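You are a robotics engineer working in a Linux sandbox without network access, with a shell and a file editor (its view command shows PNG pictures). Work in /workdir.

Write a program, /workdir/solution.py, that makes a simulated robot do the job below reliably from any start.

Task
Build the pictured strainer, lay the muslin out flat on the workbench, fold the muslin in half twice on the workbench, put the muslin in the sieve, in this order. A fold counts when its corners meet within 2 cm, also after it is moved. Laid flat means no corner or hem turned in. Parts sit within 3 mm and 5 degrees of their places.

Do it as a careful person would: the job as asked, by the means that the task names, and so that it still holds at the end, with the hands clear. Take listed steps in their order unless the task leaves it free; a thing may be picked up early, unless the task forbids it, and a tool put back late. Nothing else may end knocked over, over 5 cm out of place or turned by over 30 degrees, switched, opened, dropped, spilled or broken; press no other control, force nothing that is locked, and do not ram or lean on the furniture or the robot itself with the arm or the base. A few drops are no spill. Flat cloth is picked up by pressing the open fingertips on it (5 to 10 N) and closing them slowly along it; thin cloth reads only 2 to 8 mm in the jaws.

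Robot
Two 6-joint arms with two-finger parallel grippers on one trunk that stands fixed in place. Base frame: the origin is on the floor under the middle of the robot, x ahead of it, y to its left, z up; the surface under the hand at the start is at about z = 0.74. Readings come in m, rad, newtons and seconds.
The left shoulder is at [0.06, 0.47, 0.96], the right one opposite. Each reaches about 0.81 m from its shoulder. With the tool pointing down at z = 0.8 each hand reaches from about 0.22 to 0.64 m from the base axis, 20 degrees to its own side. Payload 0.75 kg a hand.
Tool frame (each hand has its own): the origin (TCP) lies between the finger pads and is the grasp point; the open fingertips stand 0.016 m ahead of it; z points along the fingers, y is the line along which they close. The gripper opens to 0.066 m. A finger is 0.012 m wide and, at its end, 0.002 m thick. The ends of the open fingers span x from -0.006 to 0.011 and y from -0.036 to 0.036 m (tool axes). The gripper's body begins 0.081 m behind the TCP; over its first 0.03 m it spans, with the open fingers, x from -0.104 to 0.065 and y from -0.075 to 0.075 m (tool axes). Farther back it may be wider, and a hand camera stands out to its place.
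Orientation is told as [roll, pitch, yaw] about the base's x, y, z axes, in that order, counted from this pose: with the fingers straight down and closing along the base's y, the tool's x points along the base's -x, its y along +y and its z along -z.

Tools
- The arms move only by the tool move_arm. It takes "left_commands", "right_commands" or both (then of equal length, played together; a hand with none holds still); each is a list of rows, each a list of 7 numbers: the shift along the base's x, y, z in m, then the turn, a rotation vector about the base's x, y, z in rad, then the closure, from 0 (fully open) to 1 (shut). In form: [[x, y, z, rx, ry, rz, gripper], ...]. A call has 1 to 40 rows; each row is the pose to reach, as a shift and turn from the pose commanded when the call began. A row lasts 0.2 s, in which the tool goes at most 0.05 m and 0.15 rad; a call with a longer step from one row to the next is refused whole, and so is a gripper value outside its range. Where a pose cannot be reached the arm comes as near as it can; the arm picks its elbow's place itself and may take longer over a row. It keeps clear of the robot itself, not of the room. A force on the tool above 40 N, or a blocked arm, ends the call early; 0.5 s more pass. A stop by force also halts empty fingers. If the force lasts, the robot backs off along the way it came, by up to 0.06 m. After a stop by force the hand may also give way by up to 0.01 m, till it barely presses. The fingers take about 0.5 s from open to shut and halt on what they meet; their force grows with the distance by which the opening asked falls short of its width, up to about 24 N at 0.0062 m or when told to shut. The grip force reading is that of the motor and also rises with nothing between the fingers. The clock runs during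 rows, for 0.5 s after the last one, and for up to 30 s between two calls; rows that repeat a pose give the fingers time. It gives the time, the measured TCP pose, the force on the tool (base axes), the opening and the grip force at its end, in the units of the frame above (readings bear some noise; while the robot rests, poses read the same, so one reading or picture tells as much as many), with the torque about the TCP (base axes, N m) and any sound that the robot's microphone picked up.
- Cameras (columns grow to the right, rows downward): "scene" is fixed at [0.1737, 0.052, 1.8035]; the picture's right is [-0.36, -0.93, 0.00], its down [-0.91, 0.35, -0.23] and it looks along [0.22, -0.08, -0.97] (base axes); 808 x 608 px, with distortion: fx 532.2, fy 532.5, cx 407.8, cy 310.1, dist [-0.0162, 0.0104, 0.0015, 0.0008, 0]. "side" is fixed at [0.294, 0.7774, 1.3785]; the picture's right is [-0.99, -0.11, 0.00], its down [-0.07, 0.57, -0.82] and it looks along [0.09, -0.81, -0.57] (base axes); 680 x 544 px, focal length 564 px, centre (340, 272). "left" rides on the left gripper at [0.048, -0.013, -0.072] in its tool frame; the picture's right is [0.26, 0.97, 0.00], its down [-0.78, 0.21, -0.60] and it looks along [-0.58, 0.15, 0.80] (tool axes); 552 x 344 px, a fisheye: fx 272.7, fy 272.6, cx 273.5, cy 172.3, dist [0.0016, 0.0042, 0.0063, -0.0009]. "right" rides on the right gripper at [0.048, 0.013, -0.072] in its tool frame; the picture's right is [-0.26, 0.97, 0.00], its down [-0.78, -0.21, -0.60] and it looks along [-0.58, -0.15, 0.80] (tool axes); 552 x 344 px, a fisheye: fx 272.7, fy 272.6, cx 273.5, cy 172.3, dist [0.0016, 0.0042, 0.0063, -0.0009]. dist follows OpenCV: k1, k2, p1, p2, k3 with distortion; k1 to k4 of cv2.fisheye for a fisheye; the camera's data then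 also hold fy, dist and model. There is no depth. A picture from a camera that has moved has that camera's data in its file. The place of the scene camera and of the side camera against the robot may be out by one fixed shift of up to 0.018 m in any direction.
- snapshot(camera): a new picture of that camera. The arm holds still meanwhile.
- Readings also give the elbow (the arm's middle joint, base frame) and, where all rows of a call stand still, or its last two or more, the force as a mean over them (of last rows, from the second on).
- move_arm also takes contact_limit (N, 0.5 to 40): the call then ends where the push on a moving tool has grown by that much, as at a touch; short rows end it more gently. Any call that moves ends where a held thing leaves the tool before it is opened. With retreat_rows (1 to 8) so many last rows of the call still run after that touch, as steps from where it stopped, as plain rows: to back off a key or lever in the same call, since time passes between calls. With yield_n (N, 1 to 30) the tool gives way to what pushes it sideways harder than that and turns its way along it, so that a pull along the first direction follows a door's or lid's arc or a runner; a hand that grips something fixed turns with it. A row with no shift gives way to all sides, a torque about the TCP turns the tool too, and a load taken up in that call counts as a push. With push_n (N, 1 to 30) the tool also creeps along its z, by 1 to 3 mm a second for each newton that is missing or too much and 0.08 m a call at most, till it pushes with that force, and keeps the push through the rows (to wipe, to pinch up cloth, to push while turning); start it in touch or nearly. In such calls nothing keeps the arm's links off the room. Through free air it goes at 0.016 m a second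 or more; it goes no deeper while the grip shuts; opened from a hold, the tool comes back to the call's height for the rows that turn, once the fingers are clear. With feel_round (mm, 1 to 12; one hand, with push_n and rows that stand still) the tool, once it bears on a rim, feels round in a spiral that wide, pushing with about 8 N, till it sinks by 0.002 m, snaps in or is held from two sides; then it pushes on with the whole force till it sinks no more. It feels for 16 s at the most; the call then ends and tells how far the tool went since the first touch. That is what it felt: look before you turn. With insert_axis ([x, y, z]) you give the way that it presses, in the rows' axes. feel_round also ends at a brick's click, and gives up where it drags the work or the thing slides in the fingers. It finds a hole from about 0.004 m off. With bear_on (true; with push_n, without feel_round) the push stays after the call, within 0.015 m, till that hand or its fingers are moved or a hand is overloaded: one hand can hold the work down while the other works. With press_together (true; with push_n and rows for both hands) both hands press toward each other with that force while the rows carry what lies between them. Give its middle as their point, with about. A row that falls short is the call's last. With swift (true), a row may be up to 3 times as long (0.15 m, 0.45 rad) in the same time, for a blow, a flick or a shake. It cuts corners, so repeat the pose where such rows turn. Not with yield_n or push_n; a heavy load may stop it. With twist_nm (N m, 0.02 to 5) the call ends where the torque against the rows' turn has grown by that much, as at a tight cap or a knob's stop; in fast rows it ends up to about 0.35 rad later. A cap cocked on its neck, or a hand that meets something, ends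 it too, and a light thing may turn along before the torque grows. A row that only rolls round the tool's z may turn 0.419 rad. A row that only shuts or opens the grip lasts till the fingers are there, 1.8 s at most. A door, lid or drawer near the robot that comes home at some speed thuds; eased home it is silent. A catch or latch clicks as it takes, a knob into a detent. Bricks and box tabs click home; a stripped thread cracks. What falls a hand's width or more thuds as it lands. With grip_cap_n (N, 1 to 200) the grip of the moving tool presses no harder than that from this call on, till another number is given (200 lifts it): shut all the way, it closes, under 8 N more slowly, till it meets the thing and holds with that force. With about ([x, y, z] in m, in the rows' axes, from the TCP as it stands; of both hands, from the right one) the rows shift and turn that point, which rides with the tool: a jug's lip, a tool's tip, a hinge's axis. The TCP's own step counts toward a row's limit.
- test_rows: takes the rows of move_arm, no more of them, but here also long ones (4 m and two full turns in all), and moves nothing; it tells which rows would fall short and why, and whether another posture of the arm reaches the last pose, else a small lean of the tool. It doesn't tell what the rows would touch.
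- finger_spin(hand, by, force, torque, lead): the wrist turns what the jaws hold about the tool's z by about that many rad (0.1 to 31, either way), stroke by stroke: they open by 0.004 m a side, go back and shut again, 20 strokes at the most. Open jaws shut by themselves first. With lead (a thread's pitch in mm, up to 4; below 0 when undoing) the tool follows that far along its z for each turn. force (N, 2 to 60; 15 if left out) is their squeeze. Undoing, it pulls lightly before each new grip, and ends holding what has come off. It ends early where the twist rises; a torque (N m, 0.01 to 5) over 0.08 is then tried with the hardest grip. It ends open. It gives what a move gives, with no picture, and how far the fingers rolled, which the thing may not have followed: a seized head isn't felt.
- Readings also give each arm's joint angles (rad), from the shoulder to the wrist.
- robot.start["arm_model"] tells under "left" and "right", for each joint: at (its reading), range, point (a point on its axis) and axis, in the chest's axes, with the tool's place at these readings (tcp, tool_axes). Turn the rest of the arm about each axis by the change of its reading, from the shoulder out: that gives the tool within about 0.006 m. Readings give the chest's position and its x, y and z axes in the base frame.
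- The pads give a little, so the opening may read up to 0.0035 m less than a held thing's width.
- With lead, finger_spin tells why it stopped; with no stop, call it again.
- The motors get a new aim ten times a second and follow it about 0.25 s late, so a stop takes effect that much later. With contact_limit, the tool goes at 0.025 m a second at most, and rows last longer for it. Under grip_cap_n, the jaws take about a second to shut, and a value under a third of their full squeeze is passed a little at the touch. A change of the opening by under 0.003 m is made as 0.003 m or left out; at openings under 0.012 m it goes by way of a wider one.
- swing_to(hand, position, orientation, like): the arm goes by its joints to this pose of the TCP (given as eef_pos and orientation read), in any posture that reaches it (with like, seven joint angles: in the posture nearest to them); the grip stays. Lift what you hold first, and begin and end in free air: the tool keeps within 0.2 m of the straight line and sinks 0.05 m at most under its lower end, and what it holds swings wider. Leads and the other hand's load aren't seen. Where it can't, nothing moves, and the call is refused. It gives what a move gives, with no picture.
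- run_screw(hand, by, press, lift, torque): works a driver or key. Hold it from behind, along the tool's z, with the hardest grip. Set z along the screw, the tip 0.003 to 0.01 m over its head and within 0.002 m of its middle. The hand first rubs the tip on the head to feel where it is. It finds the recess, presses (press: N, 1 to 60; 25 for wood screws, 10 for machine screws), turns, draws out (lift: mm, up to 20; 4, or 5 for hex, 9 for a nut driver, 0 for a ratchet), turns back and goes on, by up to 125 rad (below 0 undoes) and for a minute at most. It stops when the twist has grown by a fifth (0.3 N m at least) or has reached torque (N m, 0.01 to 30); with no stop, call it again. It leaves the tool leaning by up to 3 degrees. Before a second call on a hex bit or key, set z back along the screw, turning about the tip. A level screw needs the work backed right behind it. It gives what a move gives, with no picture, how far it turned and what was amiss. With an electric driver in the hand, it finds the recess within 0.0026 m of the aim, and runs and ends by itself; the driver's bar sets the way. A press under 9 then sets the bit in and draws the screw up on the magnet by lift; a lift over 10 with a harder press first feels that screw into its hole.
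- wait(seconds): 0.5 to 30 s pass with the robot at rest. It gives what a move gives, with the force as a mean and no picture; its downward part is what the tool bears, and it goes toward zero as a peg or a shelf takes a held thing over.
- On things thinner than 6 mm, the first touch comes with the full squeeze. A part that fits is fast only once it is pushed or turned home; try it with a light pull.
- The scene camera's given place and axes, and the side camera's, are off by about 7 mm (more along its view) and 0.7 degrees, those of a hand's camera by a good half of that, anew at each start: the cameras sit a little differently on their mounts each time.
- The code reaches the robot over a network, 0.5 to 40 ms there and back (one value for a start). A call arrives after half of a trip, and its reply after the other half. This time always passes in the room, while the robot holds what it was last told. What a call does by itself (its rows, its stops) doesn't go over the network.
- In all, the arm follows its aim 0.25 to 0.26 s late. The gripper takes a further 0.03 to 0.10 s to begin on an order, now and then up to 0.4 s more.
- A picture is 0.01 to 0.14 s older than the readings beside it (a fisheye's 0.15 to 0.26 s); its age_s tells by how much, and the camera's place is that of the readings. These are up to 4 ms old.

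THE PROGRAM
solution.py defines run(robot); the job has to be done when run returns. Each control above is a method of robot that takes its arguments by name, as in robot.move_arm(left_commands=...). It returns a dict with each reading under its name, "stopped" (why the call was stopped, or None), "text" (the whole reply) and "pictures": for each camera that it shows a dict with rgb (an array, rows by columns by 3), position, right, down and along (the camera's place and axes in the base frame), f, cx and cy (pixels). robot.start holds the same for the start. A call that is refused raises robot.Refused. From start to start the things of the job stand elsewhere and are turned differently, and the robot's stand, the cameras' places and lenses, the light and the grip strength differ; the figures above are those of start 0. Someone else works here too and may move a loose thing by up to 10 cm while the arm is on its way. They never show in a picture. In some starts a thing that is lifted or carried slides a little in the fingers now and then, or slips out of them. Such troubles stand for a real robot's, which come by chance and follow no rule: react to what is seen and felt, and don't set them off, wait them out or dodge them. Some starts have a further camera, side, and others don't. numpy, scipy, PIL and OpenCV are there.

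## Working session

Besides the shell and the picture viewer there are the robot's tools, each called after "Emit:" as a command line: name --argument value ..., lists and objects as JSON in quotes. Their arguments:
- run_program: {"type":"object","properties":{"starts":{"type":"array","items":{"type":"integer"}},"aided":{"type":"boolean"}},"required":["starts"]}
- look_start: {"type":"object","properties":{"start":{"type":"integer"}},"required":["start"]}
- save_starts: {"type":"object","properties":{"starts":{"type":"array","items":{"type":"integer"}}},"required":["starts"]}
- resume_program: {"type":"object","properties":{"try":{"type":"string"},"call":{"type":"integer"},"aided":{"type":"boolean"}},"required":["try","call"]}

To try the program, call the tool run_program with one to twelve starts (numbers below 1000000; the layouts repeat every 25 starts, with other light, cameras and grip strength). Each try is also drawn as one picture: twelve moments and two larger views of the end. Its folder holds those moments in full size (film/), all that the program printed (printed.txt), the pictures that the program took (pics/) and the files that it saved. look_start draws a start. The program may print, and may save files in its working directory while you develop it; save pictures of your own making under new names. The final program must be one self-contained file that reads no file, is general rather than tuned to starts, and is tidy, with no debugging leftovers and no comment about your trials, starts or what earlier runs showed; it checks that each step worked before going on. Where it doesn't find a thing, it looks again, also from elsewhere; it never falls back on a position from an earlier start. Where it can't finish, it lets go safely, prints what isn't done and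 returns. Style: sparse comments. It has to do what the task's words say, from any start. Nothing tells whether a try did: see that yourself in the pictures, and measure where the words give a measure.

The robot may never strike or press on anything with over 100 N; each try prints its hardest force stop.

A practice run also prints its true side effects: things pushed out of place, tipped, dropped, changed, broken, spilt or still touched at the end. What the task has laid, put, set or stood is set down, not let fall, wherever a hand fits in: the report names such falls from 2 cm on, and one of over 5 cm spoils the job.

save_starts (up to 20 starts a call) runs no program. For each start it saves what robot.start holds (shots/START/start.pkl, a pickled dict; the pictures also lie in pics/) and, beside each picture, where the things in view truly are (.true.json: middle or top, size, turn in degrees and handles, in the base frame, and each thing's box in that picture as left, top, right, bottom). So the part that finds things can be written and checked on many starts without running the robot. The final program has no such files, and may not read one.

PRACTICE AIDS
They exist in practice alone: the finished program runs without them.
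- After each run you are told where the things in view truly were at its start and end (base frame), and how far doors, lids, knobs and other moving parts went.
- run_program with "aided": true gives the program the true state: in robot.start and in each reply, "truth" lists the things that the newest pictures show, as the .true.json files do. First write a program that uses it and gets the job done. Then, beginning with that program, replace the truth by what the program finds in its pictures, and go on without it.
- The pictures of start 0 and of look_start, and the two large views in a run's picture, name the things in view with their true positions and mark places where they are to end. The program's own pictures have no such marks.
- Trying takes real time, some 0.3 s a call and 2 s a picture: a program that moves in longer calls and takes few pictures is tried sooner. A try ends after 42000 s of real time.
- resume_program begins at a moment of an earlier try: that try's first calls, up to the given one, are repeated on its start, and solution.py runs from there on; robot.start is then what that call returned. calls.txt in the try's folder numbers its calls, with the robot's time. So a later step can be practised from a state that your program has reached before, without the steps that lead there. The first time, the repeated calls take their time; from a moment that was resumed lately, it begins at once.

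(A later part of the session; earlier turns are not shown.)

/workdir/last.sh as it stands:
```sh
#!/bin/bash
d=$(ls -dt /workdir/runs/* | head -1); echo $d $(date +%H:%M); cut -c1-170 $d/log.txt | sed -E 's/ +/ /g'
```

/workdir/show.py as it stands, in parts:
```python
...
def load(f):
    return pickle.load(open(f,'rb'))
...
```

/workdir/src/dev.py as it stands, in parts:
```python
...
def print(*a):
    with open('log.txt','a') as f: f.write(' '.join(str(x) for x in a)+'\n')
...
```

```bash
cd /workdir && cat src/build.py
```

```text
RACK = [(-0.126, w) for w in (-0.15, -0.09, -0.03, 0.03)]
SEAT = BOARD + 0.111
DEPTH = SOCKET_TOP - SOCKET_FLOOR
CORNERS = ((1, -1), (1, 1), (-1, -1), (-1, 1))
GRIP = 0.049
LEVEL = [0.01, 0.01, 0.0015, 0.006, 0.006, 0.05]
RING = Outline.join([circle(DEPTH * UP, 0.0111, RISE, 48), circle(DEPTH * UP, 0.0168, STEP, 48)])


def leaning(p, yaw, lean):
    return frame(spin(2, yaw) @ spin(1, -lean) @ DOWN, p)


def strain_at(arm, T, rise):
    """How awkward it is for an arm to work at a pose and above it: stretched out, or with its wrist nearly straight."""
    cost = 0.0
    for P in (T, shifted(T, rise * UP)):
        q = arm.ik(P)
        if not arm.reaches(P, 0.03) or q[4] < 0.33:
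            return np.inf
        cost = max(cost, 0.7 * (0.95 - q[2]), 0.5 * (0.6 - q[4]))
    return cost


def plumb(T, p):
    """T stood upright at p by the least turn."""
    axis = np.cross(T[:3, 2], UP)
    return frame(rot(unit(axis) * np.arcsin(min(norm(axis), 1))) @ T[:3, :3], p)


def sieve_hull(T):
    return apply(T, np.vstack([square(SIEVE, z, STEP).points for z in (0, SIEVE_TALL)]))


class Builder:
    def __init__(self, job):
        self.job, self.rig = job, job.rig
        self.planted, self.racked = [], list(RACK)

    def slot(self, place):
        return apply(self.job.board, [*place, 0])

    def socket(self, corner):
        return apply(self.job.stand, [corner[0] * SOCKET, corner[1] * SOCKET, SOCKET_FLOOR])

    def behind_legs(self, view, hidden):
        for corner in self.planted:
            cover(view, leg_hull(frame(np.eye(3), self.socket(corner))), hidden)
        return hidden

    def see_held_leg(self, view, arm, held):
        """The leg's pose in the hand, where it may have slid or pivoted about the closing line."""
        across = unit(np.cross([0, 1, 0], held[:3, 2]))
        leg = arm.pose @ frame(np.column_stack([across, np.cross(held[:3, 2], across), held[:3, 2]]), held[:3, 3])
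        fits = []
        for shift, slide, pivot in ((0.002, 0.007, 0.04), (0.007, 0.025, 0.3)):
            fits.append(fit_leg(view, leg, inv(held)[2, 3], (shift, 0.002), slide, (0.04, pivot)))
            if fits[0][1] > 0.8:
                break
        leg, seen = fits[0] if fits[-1][1] < fits[0][1] + 0.1 else fits[-1]
        return inv(arm.pose) @ leg, seen

    def see_ring(self, view, floor, hidden, span):
        ring, seen = settle_on(view, RING, frame(np.eye(3), floor), [0.003] * 2 + [1e-5] * 4, [(span, 0.0005)] * 2 + [FIXED] * 4, hidden, (3, 2))
        return ring[:3, 3], seen

    def see_socket(self, view, corner, hidden, span):
        """Where the hand's camera has a socket's floor, or None."""
        middle = [corner[0] * SOCKET, corner[1] * SOCKET, SOCKET_FLOOR]
        pivot = frame(np.eye(3), middle)
        grid = [(span, 0.0015), (span, 0.0015), FIXED, FIXED, FIXED, (4 * span, 0.012)]
        both = Outline.join([STAND_EDGES.moved(inv(pivot)), RING])
        rough, share = settle_on(view, both, self.job.stand @ pivot, [0.01, 0.01, 0.0005, 0.003, 0.003, 0.05], grid, self.behind_legs(view, hidden))
        floor, seen = self.see_ring(view, rough[:3, 3], hidden, 0.0015)
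        trace_build('  socket', view.number, round(share, 2), round(seen, 2), (rough[:3, 3] - self.socket(corner)) * 1000)
        if share + seen < 0.8:
            return None
        self.job.stand = level(flat(rough @ inv(pivot)), BOARD)
        return floor if seen > 0.4 else rough[:3, 3]

    def things(self, but=None):
        """Points on the legs that stand about."""
        feet = [self.socket(c) for c in self.planted] + [self.slot(p) for p in self.racked if p != but]
        return np.reshape([p + z * UP for p in feet for z in (0.04, 0.06, 0.08, 0.1, 0.115)], (-1, 3))

    def best_yaw(self, arm, foot, lean, things):
        """Cost and yaw of the best way to have a leaning hand round a leg that stands at a place."""
        ways = [(np.inf, 0.0)]
        for aside in np.arange(-1.0, 1.01, 0.2):
            T = leaning(foot + GRIP * UP, arm.bearing(foot) + aside, lean)
            cost = strain_at(arm, T, 0.09)
            if np.isfinite(cost):
                room = min(clearance(shifted(T, z * UP), things) for z in (0, 0.02))
                ways.append((cost + 0.2 * abs(aside) + 30 * max(0.02 - room, 0), arm.bearing(foot) + aside))
        return min(ways)

    def plan_leg(self, corner):
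        """Arm, place in the rack, lean and yaw for taking a leg to a socket."""
        ways = []
        for arm in self.rig.arms:
            for lean in np.arange(0.1, 0.8, 0.06):
                cost = self.best_yaw(arm, self.socket(corner), lean, self.things())[0] + 0.5 * lean + 2 * max(lean - 0.45, 0)
                for place in self.racked * bool(np.isfinite(cost)):
                    more, yaw = self.best_yaw(arm, self.slot(place), lean, self.things(place))
                    ways.append((cost + 0.5 * more, arm, place, lean, yaw))
        best = min(ways, key=lambda way: way[0], default=[np.inf])
        if not np.isfinite(best[0]):
            raise Failure('no leg is in reach for one of the sockets')
        trace_build('corner', corner, best[1].name, round(best[3], 2), self.rig.clock, best[0])
        return best[1:]

    def clear_off(self, arm, width=0.046):
        self.rig.jaws({arm: width})
        self.rig.go(arm, shifted(arm.pose, max(BOARD + LEG + 0.03 - arm.p[2], 0.01) * UP))

    def take_leg(self, arm, foot, yaw, lean):
        """Grips a standing leg and lifts it; gives its pose in the hand."""
        rig, leg = self.rig, frame(rotz(yaw), foot)
        above = leaning(foot + (LEG + 0.03) * UP, yaw, lean)
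        rig.go(arm, shifted(arm.pose, max(above[2, 3] - arm.p[2], 0) * UP), above, step=0.048, grip=0.35)
        for span in (0.012, 0.004):
            leg, seen = fit_leg(rig.look(arm), leg, 0.0, (span, span), 0.004, (0.0, 0.0), 0.012)
            trace_build('  leg seen', round(seen, 2), (leg[:3, 3] - foot) * 1000)
            if seen < 0.45:
                return None
            grasp = leaning(at(apply(leg, GRIP * UP), foot[2] + GRIP), yaw, lean)
            if apart(arm.pose, grasp)[0] > 0.002:
                rig.go(arm, shifted(grasp, max(arm.p[2] - grasp[2, 3], 0) * UP), grasp, step=0.025)
        rig.jaws({arm: 0}, 3)
        if not 0.014 < arm.width < 0.022:
            return None
        held = inv(arm.pose) @ leg
        held[1, 3] = 0
        rig.go(arm, shifted(arm.pose, 0.025 * UP), step=0.012)
        return held

    def survey_socket(self, arm, held, corner, lean):
        """Holds the leg over or beside its socket, where the hand's camera sees the ring; gives the socket's floor."""
        rig, floor = self.rig, self.socket(corner)
        cost, yaw = self.best_yaw(arm, floor, lean, self.things())
        if not np.isfinite(cost):
            return None
        view = rig.look(arm)
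        hidden = cover(view, leg_hull(arm.pose @ held), fingers(view))
        over = plumb(level([0, 0, yaw - yaw_and_tilt(arm.pose)[0]]) @ arm.pose @ held, floor + 0.052 * UP) @ inv(held)

        def merit(T):
            pixels = view.project(apply(arm.pose @ inv(T), RING.points + floor))
            return np.mean(view.inside(pixels, 8) & (sample(hidden, pixels[None])[0] == 0)) - 4 * apart(T, over)[0]

        spots = [shifted(over, rotz(yaw) @ [a, b, 0]) for a in np.arange(-0.03, 0.021, 0.01) for b in np.arange(-0.03, 0.031, 0.01)]
        spot = max((T for T in spots if arm.reaches(T, 0.02)), key=merit, default=over)
        rig.go(arm, shifted(arm.pose, max(BOARD + 0.065 - (arm.pose @ held)[2, 3], 0) * UP), shifted(spot, max(arm.p[2] - spot[2, 3], 0.008) * UP), spot)
        view = rig.look(arm)
        return self.see_socket(view, corner, cover(view, leg_hull(arm.pose @ held), fingers(view)), 0.012)

    def align_leg(self, arm, held, floor, aside, corner):
        """Brings the held leg plumb over a socket, with an offset; gives its pose in the hand and the pose it is to have."""
        leg = plumb(arm.pose @ held, floor)
        self.rig.go(arm, *(shifted(leg, z * UP) @ inv(held) for z in (0.052, DEPTH + 0.016)), step=0.02)
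        for k in range(7):
            view = self.rig.look(arm)
            held, seen = self.see_held_leg(view, arm, held)
            if arm.width < 0.014 or seen < 0.4:
                return None
            now = arm.pose @ held
            ring, sure = self.see_ring(view, floor, cover(view, leg_hull(now), fingers(view)), 0.005)
            floor = ring if sure > 0.45 else floor
            leg, off = plumb(now, floor + aside), now[:3, 3] - floor - aside
            trace_build('  hover', view.number, round(seen, 2), round(sure, 2), 'off', off * 1000, 'held', held[:3, 3] * 1000, 'tilt', np.degrees(now[:2, 2]), dev_leg(self, view, corner))
            if k == 6 or (norm(off[:2]) < 0.0006 + 0.0001 * k and DEPTH + 0.002 < off[2] < DEPTH + 0.013 and norm(now[:2, 2]) < 0.02):
                return held, leg
            self.rig.ease_down(arm, shifted(leg, (DEPTH + 0.007) * UP) @ inv(held))

    def sink_leg(self, arm, held, leg):
        """Works the held leg down with a light, circling push, since a hard one wedges it; gives how high its foot stays."""
        def height():
            return (arm.pose @ held - leg)[2, 3]

        for _ in range(4):
            top = height()
            radius = np.array([-0.004, 0.002] if top > DEPTH - 0.006 else [-0.002, 0.001])
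            helix = [[*toward(0.9 * k) * radius * min(0.5 + k / 10, 1, 14 - k), max(top - 0.002 - 0.0005 * k, 0)] for k in range(15)]
            self.rig.play({arm: [shifted(leg, rotz(arm.bearing(arm.p)) @ d) @ inv(held) for d in helix]}, forces={arm: [-1.5 * UP] * 15})
            held = self.see_held_leg(self.rig.look(arm), arm, held)[0]
            trace_build('  felt', (arm.pose @ held - leg)[:3, 3] * 1000)
            if height() < 0.006 or top - height() < 0.002:
                break
        return height()

    def insert_leg(self, arm, held, corner, lean):
        """Gets the held leg's foot into a socket; gives the pose that it is to have and its height above that, or None if it is lost."""
        for aside in (DEV_ASIDE[len(self.planted)], 0.0, 0.0015, -0.0015, 0.0, 0.003, -0.003, 0.0):
            floor = self.survey_socket(arm, held, corner, lean)
            if floor is None and arm.width > 0.014:
                self.job.relocate()
            aside *= at(toward(arm.bearing(arm.p)), 0.0)
            aligned = floor is not None and self.align_leg(arm, held, floor, aside, corner)
            if arm.width < 0.014:
                return None
            if aligned:
                held, leg = aligned
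                self.rig.go(arm, shifted(leg, (DEPTH - 0.01) * UP) @ inv(held), step=0.004, gain=0)
                trace_build('  probe', (arm.pose @ held - leg)[:3, 3] * 1000)
                height = self.sink_leg(arm, held, shifted(leg, -aside))
                if height < DEPTH - 0.005:
                    return shifted(leg, -aside), height
                self.rig.go(arm, shifted(leg, (DEPTH + 0.016) * UP) @ inv(held), step=0.008)
        raise Failure('a leg does not go into its socket')

    def plant_leg(self, arm, held, corner, lean):
        rig, inserted = self.rig, self.insert_leg(arm, held, corner, lean)
        if inserted is None:
            return False
        leg, height = inserted
        for k in range(3):
            rig.jaws({arm: 0.026}, 2)
            if height < 0.009 or k == 2:
                break
            T, seen = fit_leg(rig.look(arm), shifted(leg, height / 2 * UP), DEPTH, (0.005, 0.005), height / 2 + 0.004, (0.1, 0.1), DEPTH)
            trace_build('  caged', round(seen, 2), (T - leg)[2, 3] * 1000)
            if seen < 0.5 or T[2, 3] - leg[2, 3] < 0.007:
                break
            rig.jaws({arm: 0}, 2)
            height = self.sink_leg(arm, inv(arm.pose) @ T, leg)
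        self.clear_off(arm)
        return self.stands(arm, leg)

    def stands(self, arm, leg):
        """Whether a leg stands at its place, as the hand's camera has it from above or from further back."""
        middle, back = apply(leg, LEG / 2 * UP), -toward(arm.bearing(arm.p))
        for away in (0.0, 0.13, 0.18):
            if away:
                self.rig.go(arm, shifted(arm.pose, 0.02 * UP), peer(arm, middle + at(away * back, 0.2), middle))
            T, seen = fit_leg(self.rig.look(arm), leg, 0.0, (0.004 + 0.02 * away,) * 2, 0.025, (0.06, 0.06), DEPTH)
            trace_build('  planted', round(seen, 2), (T[:3, 3] - leg[:3, 3]) * 1000, np.degrees(T[:2, 2]), away)
            if seen > 0.6 and abs(T[2, 3] - leg[2, 3]) < 0.015 and away >= DEV['away']:
                return True
        return False

    def legs(self):
        missed = []
        while len(self.planted) < 4:
            corner = CORNERS[len(self.planted)]
            arm, place, lean, yaw = self.plan_leg(corner)
            self.job.park(self.rig.other(arm))
            held = self.take_leg(arm, self.slot(place), yaw, lean)
            if held is not None or missed.count(place) > 1:
                self.racked.remove(place)
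            if held is not None and self.plant_leg(arm, held, corner, lean):
                self.planted.append(corner)
            else:
                missed.append(place)
                self.clear_off(arm)
                self.job.relocate()

    def see_sieve(self, view, T, grid, sigma, hidden):
        return settle_on(view, sieve_outline(apply(inv(T), view.eye)), T, sigma, grid, hidden, (6, 4, 3, 2))

    def sieve_grips(self, sieve):
        """Ways to carry the sieve by a wall: cost, arm, its pose in the sieve, and the sieve's quarter turns on the legs."""
        seat = shifted(self.job.stand, (SEAT - BOARD) * UP)
        legs = np.array([self.socket(c)[:2] for c in self.planted])
        for arm in self.rig.arms:
            for wall in range(4):
                for yaw in (0, np.pi):
                    local = quarter(wall) @ frame(rotz(yaw), [0, SIEVE - SIEVE_WALL / 2, SIEVE_TALL - 0.003])
                    for k in range(4):
                        ends = [sieve @ local, seat @ quarter(k) @ local]
                        twist = [abs(wrap(heading(T[:, 0]) - arm.bearing(T[:3, 3]))) for T in ends]
                        if max(twist) < 1.4 and norm(legs - ends[0][:2, 3]).min() > 0.11:
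                            for lean in np.arange(0, 0.8, 0.06):
                                hand = leaning(np.zeros(3), 0, lean)
                                cost = 0.5 * strain_at(arm, ends[0] @ hand, 0.15) + strain_at(arm, ends[1] @ hand, 0.05)
                                yield cost + 0.6 * lean + 0.1 * sum(twist) + 0.3 * apart(*ends)[1], arm, local @ hand, k

    def watch(self, arms, sieve, span):
        """Poses of the sieve and the stand from the scene camera and some hands' cameras together."""
        views = [self.rig.look(arm) for arm in arms] + [self.rig.look()]
        masks = [fingers(view) for view in views]
        grid = [(span, 0.002)] * 3 + [(4 * span, 0.015)] * 2 + [FIXED]
        sieve, _ = self.see_sieve(views[0], sieve, grid, [0.005] * 3 + [0.03] * 3, masks[0])
        stand, sights = self.job.stand, []
        for k, (view, mask) in enumerate(zip(views, masks)):
            def eye(x, k=k, view=view):
                return inv(view.pose @ nudge(x[9 + 6 * k:15 + 6 * k]))

            def base(x, eye=eye):
                return eye(x) @ stand @ level(x[6:9])

            under = cover(view, sieve_hull(sieve), mask.copy())
            sights += [(view, sieve_outline(apply(inv(sieve), view.eye)), mask, lambda x, eye=eye: eye(x) @ sieve @ nudge(x)),
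                       (view, STAND_EDGES, self.behind_legs(view, under.copy()), base)]
            if view.fisheye:
                sights.append((view, legs_outline(apply(inv(stand), view.eye)), under, base))
        sigma = [0.005] * 3 + [0.03] * 3 + [0.003, 0.003, 0.02] + ([0.002] * 3 + [0.008] * 3) * len(arms) + [0.0005] * 6
        x, _, found = refine(sights, np.zeros(len(sigma)), sigma, (6, 4, 3, 2))
        self.job.stand = stand @ level(x[6:9])
        self.counts = [len(f[0]) for f in found]
        self.view = views[-1]
        return sieve @ nudge(x)

    def misplaced(self, sieve):
        """How far each of the sieve's holes is from its place on the legs."""
        seat = shifted(self.job.stand, (SEAT - BOARD) * UP)
        seat = seat @ quarter(round(heading((inv(seat) @ sieve)[:, 0]) / (np.pi / 2)))
        holes = at(np.array(CORNERS) * SOCKET, 0.0)
        E = inv(seat) @ sieve
        trace_build('  watch', self.view.number, self.counts, 'off', (sieve - seat)[:3, 3] * 1000, np.degrees(rotvec(E[:3, :3])), dev_sieve(self, self.view))
        return seat, apply(sieve, holes) - apply(seat, holes)

    def take_sieve(self):
        """Grips the sieve by a wall; gives the arm, its pose in the sieve, and the sieve's quarter turns on the legs."""
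        rig = self.rig
        sieve, seen = find_sieve(rig.look())
        cost, arm, local, turns = min(self.sieve_grips(sieve), key=lambda way: way[0], default=[np.inf] * 4)
        if not np.isfinite(cost):
            return None
        trace_build('sieve', seen, arm.name, cost, local[:3, 3], turns, rig.clock)
        rig.go(arm, shifted(sieve @ local, 0.17 * UP), shifted(sieve @ local, 0.1 * UP), step=0.048, grip=0.45)
        for height in (0.032, 0.0):
            view = rig.look(arm)
            new, seen = self.see_sieve(view, sieve, [(0.012, 0.001), (0.012, 0.001), FIXED, FIXED, FIXED, (0.036, 0.006)], LEVEL, fingers(view))
            trace_build('  seen', seen, (new - sieve)[:3, 3] * 1000, np.degrees(rotvec(new[:3, :3] @ sieve[:3, :3].T)))
            sieve = new
            if seen < 0.48:
                break
            rig.go(arm, shifted(sieve @ local, (arm.pose - sieve @ local)[2, 3] * UP), shifted(sieve @ local, height * UP), step=0.01 + height / 2)
            if rig.halted:
                break
        else:
            rig.jaws({arm: 0}, 3)
            trace_build('  width', arm.width)
            if 0.004 < arm.width < 0.013:
                return arm, inv(sieve) @ arm.pose, turns
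        self.clear_off(arm, 0.036)
        return None

    def lower_sieve(self, arms, local, aside):
        """Lines the held sieve up over the legs and lowers it part of the way; gives its seat, its offsets and the hand's pose in it."""
        arm = arms[1]
        for i in range(6):
            sieve = self.watch(arms, arm.pose @ inv(local), 0.004 if i else 0.008)
            seat, off = self.misplaced(sieve)
            local = inv(sieve) @ arm.pose
            if norm((off - aside)[:, :2]).max() < 0.0015 + 0.0002 * i and np.ptp(off[:, 2]) < 0.004 and off[:, 2].max() < 0.04:
                break
            self.rig.ease_down(arm, shifted(seat, aside + 0.033 * UP) @ local)
        self.rig.go(arm, shifted(seat, aside + 0.006 * UP) @ local, step=0.005, gain=0)
        sieve = self.watch(arms, arm.pose @ inv(local), 0.008)
        return *self.misplaced(sieve), inv(sieve) @ arm.pose

    def mount_sieve(self, arm, local, turns):
        """Sets the held sieve on the legs while the other hand's camera watches; tells whether it sits."""
        rig, stand, watcher = self.rig, self.job.stand, self.rig.other(arm)
        rig.go(arm, shifted(arm.pose, 0.03 * UP), shifted(arm.pose, 0.16 * UP), step=0.02)
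        if arm.width < 0.004:
            self.clear_off(arm)
            return False
        post = peer(watcher, apply(stand, [-0.26, 0.2 * watcher.side, 0.26]), apply(stand, [0, 0, 0.07]))
        rig.move({arm: [shifted(stand, (SEAT - BOARD + 0.048) * UP) @ quarter(turns) @ local], watcher: [post]})
        for aside in (0.0, 0.0, 0.0025, -0.0025, 0.0, 0.0045, -0.0045, 0.0):
            if arm.width < 0.004:
                break
            seat, off, local = self.lower_sieve((watcher, arm), local, aside * at(unit((stand - post)[:2, 3]), 0.0))
            if off[:, 2].max() < 0.014:
                rig.go(arm, shifted(seat, -0.001 * UP) @ local, step=0.005, gain=0)
                rig.jaws({arm: 0.036}, 2)
                rig.go(arm, shifted(arm.pose, 0.08 * UP))
                sieve = self.watch((watcher, arm), seat, 0.006)
                seat, off = self.misplaced(sieve)
                if np.abs(off[:, 2]).max() < 0.006 and norm(off).max() < 0.009:
                    return True
                rig.go(arm, sieve @ local, step=0.025)
                rig.jaws({arm: 0}, 3)
            rig.go(arm, shifted(arm.pose, 0.025 * UP), shifted(seat, 0.04 * UP) @ local, step=0.01)
        else:
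            raise Failure('the sieve does not go on the legs')
        self.clear_off(arm)
        return False

    def sieve(self):
        for _ in range(5):
            self.job.relocate()
            hold = self.take_sieve()
            if hold and self.mount_sieve(*hold):
                self.job.park()
                trace_build('  end', dev_sieve(self, self.rig.look()), [dev_leg(self, None, c)[1:] for c in CORNERS])
                return
        raise Failure('the sieve is not on the legs')
```

```bash
cd /workdir && cat runs/048_start2/build.txt | cut -c1-200 | tail -30; cat runs/048_start2/log.txt; cat tags.py raw.py tr.py
```

```text
corner (-1, 1) left 0.16 145.5 0.08000000000000007
  leg seen 0.9 [1.5262 0.1293 0.383 ]
  leg seen 0.72 [ 1.556  -0.6389 -1.6047]
  socket 52 0.75 0.92 [1.7207 1.1014 0.3034]
  hover 53 0.93 0.98 off [ 1.5463  1.9437 40.1324] held [ 8.7802  0.9933 49.1893] tilt [-1.5583  0.0937] ('TRUE', array([ 1. ,  2.7, 39.5]), 0)
  hover 54 0.94 1.02 off [-0.4315  0.066  29.7585] held [ 8.9001  1.0292 49.2283] tilt [ 0.4451 -0.394 ] ('TRUE', array([ 1.2, -0.3, 29.5]), 2)
  probe [ 1.0096 -0.091  15.0807]
  felt [-0.4932  0.7069  4.1545]
  planted 0.84 [-0.0455  0.8817  3.3857] [-1.3754 -0.0964] 0.0
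relocate 0.54375 0.6742424242424242 [0. 0.] [0.9308 0.74  ]
sieve 0.9388888888888889 left 0.049535948360163465 [0.     0.1007 0.045 ] 0 171.0
  seen 0.9568965517241379 [0.7975 3.0383 2.3601] [-0.2454 -0.1708  0.1098]
  seen 0.3333333333333333 [ 1.1309 -0.9773 -0.1996] [-0.0154  0.0079  0.6147]
relocate 0.55 0.6666666666666666 [0.0293 0.051 ] [0.9771 0.6935]
sieve 0.9305555555555556 left 0.04952795661992264 [0.     0.1007 0.045 ] 0 182.7
  seen 0.8958333333333334 [0.7241 2.9175 2.7557] [-0.3186 -0.1536  0.0503]
  seen 0.4666666666666667 [ 0.8437 -0.0754 -0.4324] [-0.0959  0.0265  0.0756]
relocate 0.55 0.6439393939393939 [0.0688 0.0478] [1.0076 0.674 ]
sieve 0.9305555555555556 left 0.049532509194968315 [0.     0.1007 0.045 ] 0 194.6
  seen 0.9304347826086956 [0.7123 2.9419 1.9371] [-0.3232 -0.1046 -0.0574]
  seen 0.52 [ 1.5959 -0.1427  0.1211] [-0.1245 -0.0025  0.2596]
  width 0.0084
relocate 0.559375 0.6818181818181818 [ 0.0792 -0.0358] [0.9705 0.6763]
sieve 0.9638888888888889 left 0.05893580720331999 [0.     0.1007 0.045 ] 0 212.0
  seen 0.9595959595959596 [0.1109 4.0354 2.2   ] [-0.3949  0.002  -0.2631]
  seen 0.4266666666666667 [ 3.4669 -1.7806  0.3517] [-0.0932 -0.0168  1.1532]
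relocate 0.565625 0.6590909090909091 [ 0.199  -0.0811] [0.9565 0.6441]
sieve 0.9722222222222222 left 0.05892139668777629 [0.     0.1007 0.045 ] 0 223.6
  seen 0.9587628865979382 [1.2364 3.4784 2.285 ] [-0.1803 -0.143   0.0801]
  seen 0.37333333333333335 [ 0.8677 -1.4208 -0.0627] [-0.0742 -0.0084  0.8531]
   STOP 206.7 mount_sieve<sieve<_run_code< in row 9 (left hand): the held thing left th
FAIL the sieve is not on the legs
import sys,glob
from devlib import *
# tags.py cols scale run tag,tag [zoom]
cols=int(sys.argv[1]);sc=float(sys.argv[2]);tags=sys.argv[4].split(',');ims=[];lab=[];zoom=len(sys.argv)>5
for run in sys.argv[3].split(','):
  for k in range(1,len(glob.glob(f'/workdir/runs/{run}/snap*.pkl'))+1):
    cam,tag,_,_=pickle.load(open(f'/workdir/runs/{run}/snap{k:03d}.pkl','rb'))
    if not any(t in cam+':'+tag for t in tags): continue
    v=vw(run,k);im=v.rgb[...,::-1].copy();m=muslin(v.truth)
    if v.cam in('left','right'):
        im=im[::-1,::-1].copy()
        if zoom: im=cv2.resize(im[150:322,138:414],(552,344),interpolation=cv2.INTER_CUBIC)
    elif m:
        u=v.project(np.array(m['centre']));w,h=(368,230) if v.cam=='side' else (184,115) if zoom else (276,172)
        x,y=int(np.clip(u[0]-w/2,0,v.w-w)),int(np.clip(u[1]-h/2,0,v.h-h));im=cv2.resize(im[y:y+h,x:x+w],(552,344),interpolation=cv2.INTER_CUBIC)
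    else: im=cv2.resize(im,(552,344))
    ims.append(im);lab.append(f'{run[9:]} {k} {v.cam} {v.tag}')
sheet(ims,cols,'/workdir/v/a.png',sc,lab)
import sys
from devlib import *
# raw.py cols scale run k k k ... [run k ...]
cols=int(sys.argv[1]);sc=float(sys.argv[2]);ims=[];lab=[]
for a in sys.argv[3:]:
    if '_' in a: run=a;continue
    v=vw(run,int(a));im=v.rgb[...,::-1].copy();m=muslin(v.truth)
    if v.cam in('left','right'): im=im[::-1,::-1].copy()
    elif m:
        u=v.project(np.array(m['centre']));x,y=int(np.clip(u[0]-138,0,v.w-276)),int(np.clip(u[1]-86,0,v.h-172))
        if v.cam=='side': x,y=int(np.clip(u[0]-184,0,v.w-368)),int(np.clip(u[1]-115,0,v.h-230));im=cv2.resize(im[y:y+230,x:x+368],(552,344),interpolation=cv2.INTER_CUBIC)
        else: im=cv2.resize(im[y:y+172,x:x+276],(552,344),interpolation=cv2.INTER_CUBIC)
    else: im=cv2.resize(im,(552,344))
    ims.append(im);lab.append(f'{run[4:]} {a} {v.cam} {v.tag}')
sheet(ims,cols,'/workdir/v/a.png',sc,lab)
import sys,pickle,numpy as np
run=sys.argv[1];ref=None
for k in range(int(sys.argv[2]),int(sys.argv[3])+1):
    try: n,tag,pic,T=pickle.load(open(f'/workdir/runs/{run}/snap{k:03d}.pkl','rb'))
    except FileNotFoundError: break
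    m=[t for t in T if t['name']=='muslin']
    if not m or n=='side': continue
    c=np.array(m[0]['own_corners'])
    if ref is None: ref=c*[1,1,0]+[0,0,.74]
    print(k,n[0],tag,*[','.join(str(int(round(x*1000))) for x in p) for p in c-ref],sep=' ')
```

```bash
cd /workdir && for s in 9 4 3 7 10; do echo "== $s"; grep -E "^(RAW1|FOLD1|IRON1|FOLD2|JUTTED|RAISED|END)|pinch B|lifted|STOP.*take_stack|STOP.*pinch<take<take_s|scoop|SLIP" runs/048_start$s/log.txt | sed -E 's/np.int64//g; s/ +/ /g; s/\[ /[/g' | cut -c1-90; done; for r in 031 046; do for d in runs/${r}_*; do grep -HE "^(FOLD1|FOLD2)|pinch B|lifted" $d/log.txt | sed -E 's/ +/ /g; s/runs.//; s/.log.txt//' | cut -c1-100; done; done | head -30
```

```text
== 9
RAW1 490 L [0 11] R [19 3] z [8 11 3 1] # 139
FOLD1 497 L [0 11] R [19 3] z [8 11 3 1] # 140
IRON1 509 L [2 10] R [13 2] z [10 6 3 1] # 142
 STOP 514.5 stroke<pinch<take<take_stack in row 5 (right hand): the force on the tool
 pinch B0 r1.5 t49 s0 # 145
 lifted r 0.18 left 1.0 [1 18 7 10]
 STOP 525.6 stroke<pinch<take<take_stack in row 5 (right hand): the force on the tool
 STOP 526.8 stroke<pinch<take<take_stack in row 4 (right hand): the force on the tool
 STOP 527.9 stroke<pinch<take<take_stack in row 3 (right hand): the force on the tool
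 pinch B0 r1.5 t50 s0 # 149
 lifted r 0.18 left 1.0 [1 35 8 11]
 STOP 536.5 stroke<pinch<take<take_stack in row 5 (right hand): the force on the tool
 STOP 537.6 stroke<pinch<take<take_stack in row 3 (right hand): the force on the tool
 STOP 538.8 stroke<pinch<take<take_stack in row 4 (right hand): the force on the tool
 pinch B0 r1.7 t55 s0 # 153
 lifted r 0.18 left 1.0 [1 17 8 11]
 STOP 547.4 stroke<pinch<take<take_stack in row 5 (right hand): the force on the tool
 STOP 548.7 stroke<pinch<take<take_stack in row 3 (right hand): the force on the tool
 pinch B0 r1.3 t53 s0 # 157
 lifted r 0.17 left 1.0 [1 29 8 11]
 STOP 558.7 stroke<pinch<take<take_stack in row 5 (right hand): the force on the tool
 STOP 559.8 stroke<pinch<take<take_stack in row 3 (right hand): the force on the tool
 STOP 560.9 stroke<pinch<take<take_stack in row 3 (right hand): the force on the tool
 pinch B0 r1.7 t55 s0 # 161
 lifted r 0.22 left 1.0 [1 20 8 11]
SLIP
 SLIP
RAW1 1003 L [19 -11] R [-5 1] z [4 13 16 1] # 242
FOLD1 1011 L [19 -11] R [-5 1] z [4 13 16 1] # 247
IRON1 1024 L [18 -12] R [-3 3] z [5 13 13 1] # 249
 STOP 1029.8 stroke<pinch<take<take_stack in row 6 (right hand): the force on the tool
 pinch B0 r2.1 t53 s0 # 252
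 lifted r 0.15 left 0.04 [42 29 4 13]
FOLD2 1046 [9 10] [17 -11] [3 -3] [13 -13] z [4 11 18 24] gap 21 27 # 259
JUTTED 1060 [-50 -6] [16 -11] [4 -3] [12 -14] z [3 11 19 23] gap 19 27 # 263
 scoop 2.5
RAISED 1071 [-31 -46] [1 5] [-1 16] [1 14] z [48 53 65 69] gap 16 25 # 269
END 1087 [-51 44] [-7 2] [-11 13] [-14 0] z [144 154 156 162] gap 17 23 # 274
== 4
RAW1 317 L [-14 -11] R [6 3] z [7 17 10 1] # 114
FOLD1 326 L [-14 -11] R [6 3] z [7 17 10 1] # 119
IRON1 339 L [-12 -7] R [6 3] z [7 15 10 1] # 121
 STOP 344.4 stroke<pinch<take<take_stack in row 5 (right hand): the force on the tool
 STOP 345.5 stroke<pinch<take<take_stack in row 3 (right hand): the force on the tool
 pinch B0 r2.2 t55 s0 # 124
 lifted r 0.09 left 0.0 [36 7 15 36]
FOLD2 361 [22 -8] [-9 -3] [-5 5] [-8 2] z [4 11 12 12] gap 9 12 # 131
JUTTED 372 [-58 -8] [-9 -1] [-4 7] [-6 4] z [-5 -9 -6 -5] gap 9 10 # 134
 STOP 377.8 scoop<_run_code<_run_module_ in row 7 (left hand): the force on the tool 
 scoop 8.9
RAISED 382 [-41 -34] [-12 -1] [-4 0] [-16 5] z [44 44 39 57] gap 16 22 # 140
END 398 [61 -126] [-12 7] [-131 176] [-134 172] z [106 103 144 152] gap 220 223 # 145
== 3
RAW1 436 L [-2 0] R [3 4] z [12 15 3 1] # 123
FOLD1 459 L [-4 -1] R [3 2] z [11 13 2 1] # 128
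IRON1 472 L [-3 -2] R [4 3] z [11 13 2 1] # 130
 pinch B0 r1.8 t60 s0 # 133
 lifted r 0.09 left 1.0 [1 22 12 12]
 pinch B0 r2.1 t62 s0 # 137
 lifted r 0.1 left 0.92 [48 52 11 12]
 pinch B0 r1.8 t56 s0 # 141
 lifted r 0.1 left 0.28 [58 66 11 12]
FOLD2 514 [15 -54] [-2 -3] [-13 88] [-21 74] z [1 2 4 3] gap 92 92 # 148
JUTTED 525 [-23 -79] [-2 -3] [-13 89] [-21 73] z [1 1 -7 -7] gap 93 93 # 151
 scoop 2.1
RAISED 536 [-22 -75] [-3 -1] [18 46] [-4 48] z [7 8 42 74] gap 51 83 # 157
END 552 [-52 -107] [-9 1] [-11 181] [-20 179] z [99 101 144 162] gap 181 191 # 162
== 7
RAW1 358 L [2 -21] R [1 7] z [1 14 7 1] # 111
FOLD1 377 L [-4 -11] R [0 7] z [1 14 6 1] # 116
IRON1 391 L [0 -10] R [2 8] z [1 13 6 1] # 118
 STOP 396.9 stroke<pinch<take<take_stack in row 6 (right hand): the force on the tool
 pinch B0 r1.9 t61 s0 # 121
 lifted r 0.11 left 0.01 [41 1 15 38]
FOLD2 414 [39 18] [1 -7] [0 -6] [-1 -7] z [1 13 14 14] gap 7 15 # 128
JUTTED 426 [-38 5] [-10 3] [-11 -3] [-13 -5] z [-13 2 -4 -5] gap 14 18 # 131
 scoop 3.2
RAISED 436 [-17 -25] [-21 8] [-24 3] [-27 0] z [48 72 64 64] gap 27 33 # 137
END 453 [-44 76] [-11 -2] [-20 -6] [-25 -13] z [144 173 160 157] gap 28 31 # 142
== 10
RAW1 314 L [3 4] R [-17 19] z [1 3 11 4] # 108
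FOLD1 337 L [3 4] R [-16 18] z [1 3 10 1] # 113
IRON1 352 L [0 3] R [-13 17] z [1 2 9 1] # 116
 pinch B0 r1.8 t55 s0 # 120
 lifted r 0.1 left 1.0 [1 1 4 36]
 pinch B0 r1.6 t51 s0 # 124
 lifted r 0.1 left 0.4 [25 1 4 27]
 pinch B0 r2.2 t44 s29 # 128
 lifted r 0.1 left 0.38 [40 1 3 40]
 pinch B0 r0.0 t53 s57 # 132
 pinch B1 r0.0 t49 s57 # 134
SLIP
RAW1 486 L [-2 -2] R [-3 15] z [1 6 11 2] # 163
FOLD1 508 L [-2 -2] R [-6 9] z [1 6 6 2] # 168
IRON1 524 L [0 -2] R [-1 9] z [1 6 6 1] # 171
 pinch B0 r2.2 t63 s0 # 175
 lifted r 0.1 left 0.17 [35 1 6 32]
FOLD2 547 [17 -15] [-4 -2] [-7 -4] [-3 2] z [1 4 6 8] gap 8 9 # 182
JUTTED 560 [-63 -9] [-4 -3] [-8 -4] [-4 2] z [-4 -4 2 4] gap 9 11 # 186
JUTTED 570 [-61 2] [-4 -2] [-13 -2] [-9 2] z [-11 -10 -2 0] gap 13 16 # 188
 SHORT 575.3 scoop<_run_code<_run_module_ left row 3: the arm would meet the 
 SHORT 576.0 scoop<_run_code<_run_module_ left row 1: the arm would meet the 
 SHORT 576.8 scoop<_run_code<_run_module_ left row 1: the arm would meet the 
 SHORT 577.5 scoop<_run_code<_run_module_ left row 1: the arm would meet the 
 SHORT 578.2 scoop<_run_code<_run_module_ left row 1: the arm would meet the 
 SHORT 579.0 scoop<_run_code<_run_module_ left row 1: the arm would meet the 
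 SHORT 580.9 scoop<_run_code<_run_module_ left row 7: the arm would meet the 
 SHORT 581.6 scoop<_run_code<_run_module_ left row 1: the arm would meet the 
 SHORT 582.3 scoop<_run_code<_run_module_ left row 1: the arm would meet the 
 SHORT 583.0 scoop<_run_code<_run_module_ left row 1: the arm would meet the 
 SHORT 583.7 scoop<_run_code<_run_module_ left row 1: the arm would meet the 
 scoop 0.0
RAISED 585 [-61 2] [-4 -2] [-13 -2] [-9 2] z [-11 -10 -2 0] gap 13 16 # 194
SLIP
 SLIP
 SLIP
RAW1 825 L [1 -9] R [8 12] z [1 2 2 1] # 258
FOLD1 848 L [1 -9] R [11 9] z [1 2 2 1] # 263
IRON1 863 L [-2 -7] R [5 9] z [1 3 7 1] # 266
 pinch B0 r2.2 t56 s0 # 270
 lifted r 0.1 left 0.0 [33 1 4 29]
FOLD2 886 [14 -9] [-4 -4] [3 -10] [4 -10] z [1 1 15 28] gap 11 29 # 277
JUTTED 899 [-61 -2] [-3 -4] [2 -9] [3 -10] z [-2 -3 13 26] gap 10 30 # 281
JUTTED 909 [-62 -1] [-2 -4] [1 -9] [1 -9] z [-4 -6 12 24] gap 9 31 # 283
 SHORT 914.1 scoop<_run_code<_run_module_ left row 4: the arm would meet the 
 SHORT 914.9 scoop<_run_code<_run_module_ left row 1: the arm would meet the 
 SHORT 915.6 scoop<_run_code<_run_module_ left row 1: the arm would meet the 
 SHORT 916.3 scoop<_run_code<_run_module_ left row 1: the arm would meet the 
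 SHORT 917.0 scoop<_run_code<_run_module_ left row 1: the arm would meet the 
 SHORT 917.7 scoop<_run_code<_run_module_ left row 1: the arm would meet the 
 SHORT 919.7 scoop<_run_code<_run_module_ left row 7: the arm would meet the 
 scoop 1.3
RAISED 922 [-59 5] [-2 -3] [7 -13] [21 -24] z [0 -1 17 64] gap 32 72 # 289
END 938 [-71 -131] [215 -5] [46 2] [23 -42] z [1 1 4 9] gap 215 215 # 294
031_start14:FOLD1 469 L [-8 -2] R [ 9 -23] z [ 1 4 11 11] # 154
031_start14:FOLD2 497 [ 31 -26] [-7 -2] [-18 15] [-20 -44] z [ 1 3 20 21] gap 59 59 # 165
031_start2:FOLD1 376 L [ 1 -7] R [-16 -6] z [1 4 8 1] # 130
031_start2:FOLD2 398 [-1 -1] [-1 -2] [ 5 -2] [ -45 -161] z [ 1 2 15 -17] gap 168 171 # 139
031_start20:FOLD1 378 L [20 -1] R [6 0] z [ 5 4 5 11] # 124
031_start20:FOLD2 397 [-16 -25] [18 -5] [14 0] [ -19 -197] z [ 8 2 20 1] gap 199 200 # 133
031_start5:FOLD1 421 L [0 0] R [ 3 -3] z [ 1 10 6 7] # 134
031_start5:FOLD2 441 [ 10 -11] [-1 -2] [13 0] [ -18 -216] z [1 5 5 1] gap 218 218 # 143
031_start7:FOLD1 422 L [-9 -4] R [2 6] z [ 1 7 11 1] # 124
031_start7:FOLD2 451 [24 2] [-10 -3] [ -1 -11] [ -51 -207] z [1 5 5 4] gap 213 213 # 135
046_start10:FOLD1 384 L [0 0] R [9 6] z [1 6 2 2] # 123
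046_start2:FOLD1 338 L [30 10] R [-6 11] z [ 1 17 12 1] # 111
```

```bash
cd /workdir && python3 - <<'E'
import pickle
for run,k in (('048_start7',100),('048_start7',118),('048_start7',128),('048_start7',142)):
    n,tag,pic,T=pickle.load(open(f'runs/{run}/snap{k:03d}.pkl','rb'))
    print(n,tag,[t for t in T if t['name']=='muslin'])
print([t['name'] for t in T])
E
cat devlib.py | head -60; ls runs/048_start7 | grep -v snap
```

```text
left above [{'name': 'muslin', 'centre': [0.442, -0.269, 0.742], 'corners': [[0.302, -0.159, 0.746], [0.346, -0.408, 0.745], [0.59, -0.394, 0.741], [0.549, -0.129, 0.75]], 'top_z': 0.768, 'own_corners': [[0.59, -0.394, 0.741], [0.549, -0.129, 0.75], [0.302, -0.159, 0.746], [0.345, -0.403, 0.768]], 'lies_open': 0.92}]
scene iron1 [{'name': 'muslin', 'centre': [0.383, -0.258, 0.742], 'corners': [[0.305, -0.388, 0.741], [0.44, -0.402, 0.741], [0.462, -0.126, 0.748], [0.33, -0.123, 0.741]], 'top_z': 0.755, 'own_corners': [[0.305, -0.388, 0.741], [0.33, -0.123, 0.741], [0.331, -0.133, 0.753], [0.307, -0.38, 0.746]], 'lies_open': 0.5}]
scene fold2 [{'name': 'muslin', 'centre': [0.387, -0.183, 0.744], 'corners': [[0.31, -0.24, 0.747], [0.444, -0.264, 0.74], [0.47, -0.128, 0.744], [0.336, -0.108, 0.741]], 'top_z': 0.758, 'own_corners': [[0.335, -0.115, 0.754], [0.336, -0.108, 0.741], [0.337, -0.115, 0.753], [0.336, -0.114, 0.754]], 'lies_open': 0.26}]
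scene end [{'name': 'muslin', 'centre': [0.545, 0.109, 0.888], 'corners': [[0.478, 0.157, 0.9], [0.488, 0.034, 0.897], [0.623, 0.049, 0.885], [0.608, 0.187, 0.886]], 'top_z': 0.913, 'own_corners': [[0.474, 0.15, 0.897], [0.498, 0.164, 0.884], [0.487, 0.161, 0.913], [0.478, 0.157, 0.9]], 'lies_open': 0.26}]
['bamboo leg', 'bamboo leg', 'bamboo leg', 'sieve', 'muslin', 'workbench', 'sieve', 'basket', 'parts board', 'steel platter', 'drip stand', 'small balance']
import sys,pickle,glob,json,cv2,numpy as np
from show import *
np.set_printoptions(linewidth=200,suppress=True,precision=4)
for _f in ('edges','arm','reach','parts','calib','cloth','job'): exec(open(f'/workdir/src/{_f}.py').read())
def truth0(s):
    return json.load(open(f'/workdir/shots/{s%25}/pics/000_scene.true.json'))['things']
def named(T): return {t['name']:t for t in T[::-1]}
def overlay(v,items,scale=2,box=None):
    im=cv2.resize(v.rgb[...,::-1],None,fx=scale,fy=scale,interpolation=cv2.INTER_CUBIC)
    for px,col in items:
        for p in px:
            if np.all(np.abs(p)<3000): cv2.circle(im,(int((p[0]+.5)*scale*8-4),int((p[1]+.5)*scale*8-4)),8,col,-1,cv2.LINE_AA,3)
    if box is not None:
        x0,y0,x1,y1=[int(b*scale) for b in box];im=im[max(y0,0):y1,max(x0,0):x1]
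    return im
def vw(run,k):
    cam,tag,pic,T=load(f'/workdir/runs/{run}/snap{k:03d}.pkl');v=View(pic);v.pose=pic.get('pose',v.pose);v.truth=T;v.state=pic.get('state');v.cam=cam;v.tag=tag
    return v
def gauge(st,T=None):
    s=named(T or []).get('drip stand',st['known']['drip stand']) if T is not None else st['known']['drip stand']
    return st['stand']@inv(level([*s['centre'][:2],np.radians(s['yaw']+90)],BOARD))
build.txt
built.pkl
calls.txt
film
film.png
log.txt
pics
printed.txt
solution.py
state.pkl
```

```bash
cd /workdir && python3 tags.py 3 0.9 048_start7,048_start4,048_start9 left:low,left:lifted
```

```text
(no output)
```

View /workdir/v/a.png

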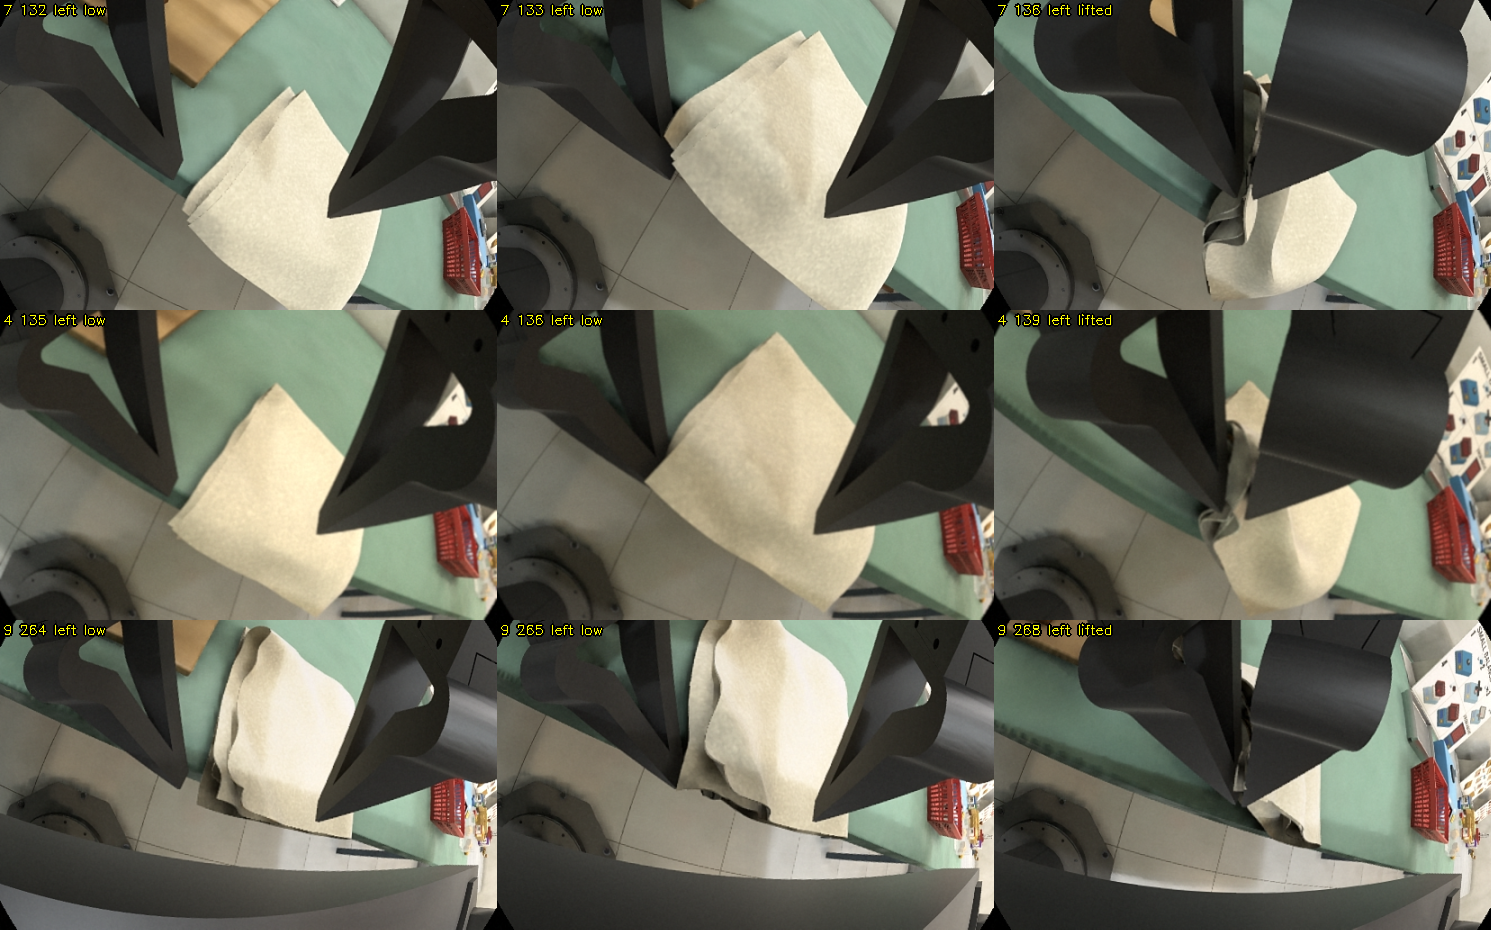

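```bash
cd /workdir && cp -r src src_v7 && sed -n 1,177p src/edges.py | grep -n "^def \|^class \|\"\"\"" ; grep -n "def fingers" -A12 src/*.py | head -30; grep -n "def tints" -A8 src/edges.py;  grep -n "def solve" -A16 src/edges.py; python3 - <<'E'
import json
for t in json.load(open('/workdir/shots/9/pics/000_scene.true.json'))['things']:
    if t['name'] in('workbench','basket','steel platter','drip stand'): print(t)
E
```

```text
6:class Outline:
7:    """Points on a thing's edges, each with the edge's direction, its outward side and its look."""
29:def circle(centre, radius, kind, n=24):
35:def line(a, b, out, kind, n=20):
40:def quarter(k):
44:def square(half, z, kind, trim=0.0, n=20):
49:def shade(view):
50:    """The picture in smoothed log colour, so that edges count alike in light and shadow."""
56:def trace(view, T, outline):
57:    """Pixels and outward picture normals of an outline whose pose in the camera is T."""
66:def response(view, px, n, kind, offsets):
67:    """How well each offset along the normals looks like the edge's kind."""
84:def match(view, T, outline, reach, hidden=None):
85:    """Nearest edges in the picture: the kept model points, their pixels, normals and weights."""
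104:def misfit(view, T, found):
109:def nudge(x):
113:def solve(residual, x, sigma, weight, scale, rounds=4):
114:    """Robust Gauss-Newton steps with a prior of spread sigma about zero; gives x and its covariance."""
125:def refine(sights, x, sigma, reaches=(5, 3, 2)):
126:    """Fits x to edges. A sight is (view, outline, hidden mask, function of x giving the outline's pose in the camera).
129:    """
141:def sweep(view, poses, outline, hidden=None):
142:    """Edge scores of an outline for many poses in the camera."""
169:def fingers(view):
170:    """Mask of the black, colourless parts of the robot in a picture."""
src/edges.py:169:def fingers(view):
src/edges.py-170-    """Mask of the black, colourless parts of the robot in a picture."""
src/edges.py-171-    rgb = cv2.GaussianBlur(view.rgb, (0, 0), 1.0).astype(np.float32)
src/edges.py-172-    top = rgb.max(-1)
src/edges.py-173-    dark = ((top < 85) & (rgb[..., 0] - rgb[..., 2] < 4 + 0.12 * top)).astype(np.uint8)
src/edges.py-174-    labels, n = ndimage.label(cv2.morphologyEx(dark, cv2.MORPH_OPEN, np.ones((3, 3), np.uint8)))
src/edges.py-175-    big = np.bincount(labels.ravel()) > 2500
src/edges.py-176-    big[0] = False
src/edges.py-177-    return cv2.dilate(big[labels].astype(np.uint8), np.ones((9, 9), np.uint8))
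113:def solve(residual, x, sigma, weight, scale, rounds=4):
114-    """Robust Gauss-Newton steps with a prior of spread sigma about zero; gives x and its covariance."""
115-    x, prior = np.array(x, float), np.diag(1 / np.asarray(sigma, float) ** 2)
116-    for _ in range(rounds):
117-        r = residual(x)
118-        J = np.stack([(residual(x + d) - r) / 1e-6 for d in np.eye(len(x)) * 1e-6], -1)
119-        w = weight / (1 + (r / scale) ** 2) ** 2
120-        H = J.T @ (J * w[:, None]) + prior
121-        x -= np.linalg.solve(H, J.T @ (w * r) + prior @ x)
122-    return x, inv(H)
123-
124-
125-def refine(sights, x, sigma, reaches=(5, 3, 2)):
126-    """Fits x to edges. A sight is (view, outline, hidden mask, function of x giving the outline's pose in the camera).
127-
128-    Gives x, its covariance, and for each sight the matches that agree with the fit.
129-    """
{'name': 'workbench', 'top': [0.559, -0.304, 0.74], 'size': [1.98, 0.688], 'yaw': 85.0}
{'name': 'drip stand', 'centre': [0.475, -0.03, 0.771], 'size': [0.21, 0.21, 0.046], 'yaw': -95.0, 'tilt': 0, 'foot_top_z': [0.748, 0.794], 'box': [309, 230, 432, 348]}
{'name': 'basket', 'centre': [0.307, -0.653, 0.765], 'size': [0.16, 0.134, 0.05], 'yaw': -95.0, 'tilt': 0, 'foot_top_z': [0.74, 0.79], 'box': [694, 305, 802, 382]}
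{'name': 'steel platter', 'centre': [0.481, -0.669, 0.752], 'size': [0.158, 0.132, 0.024], 'yaw': -95.0, 'tilt': 0, 'foot_top_z': [0.74, 0.764], 'box': [697, 219, 778, 291]}
```

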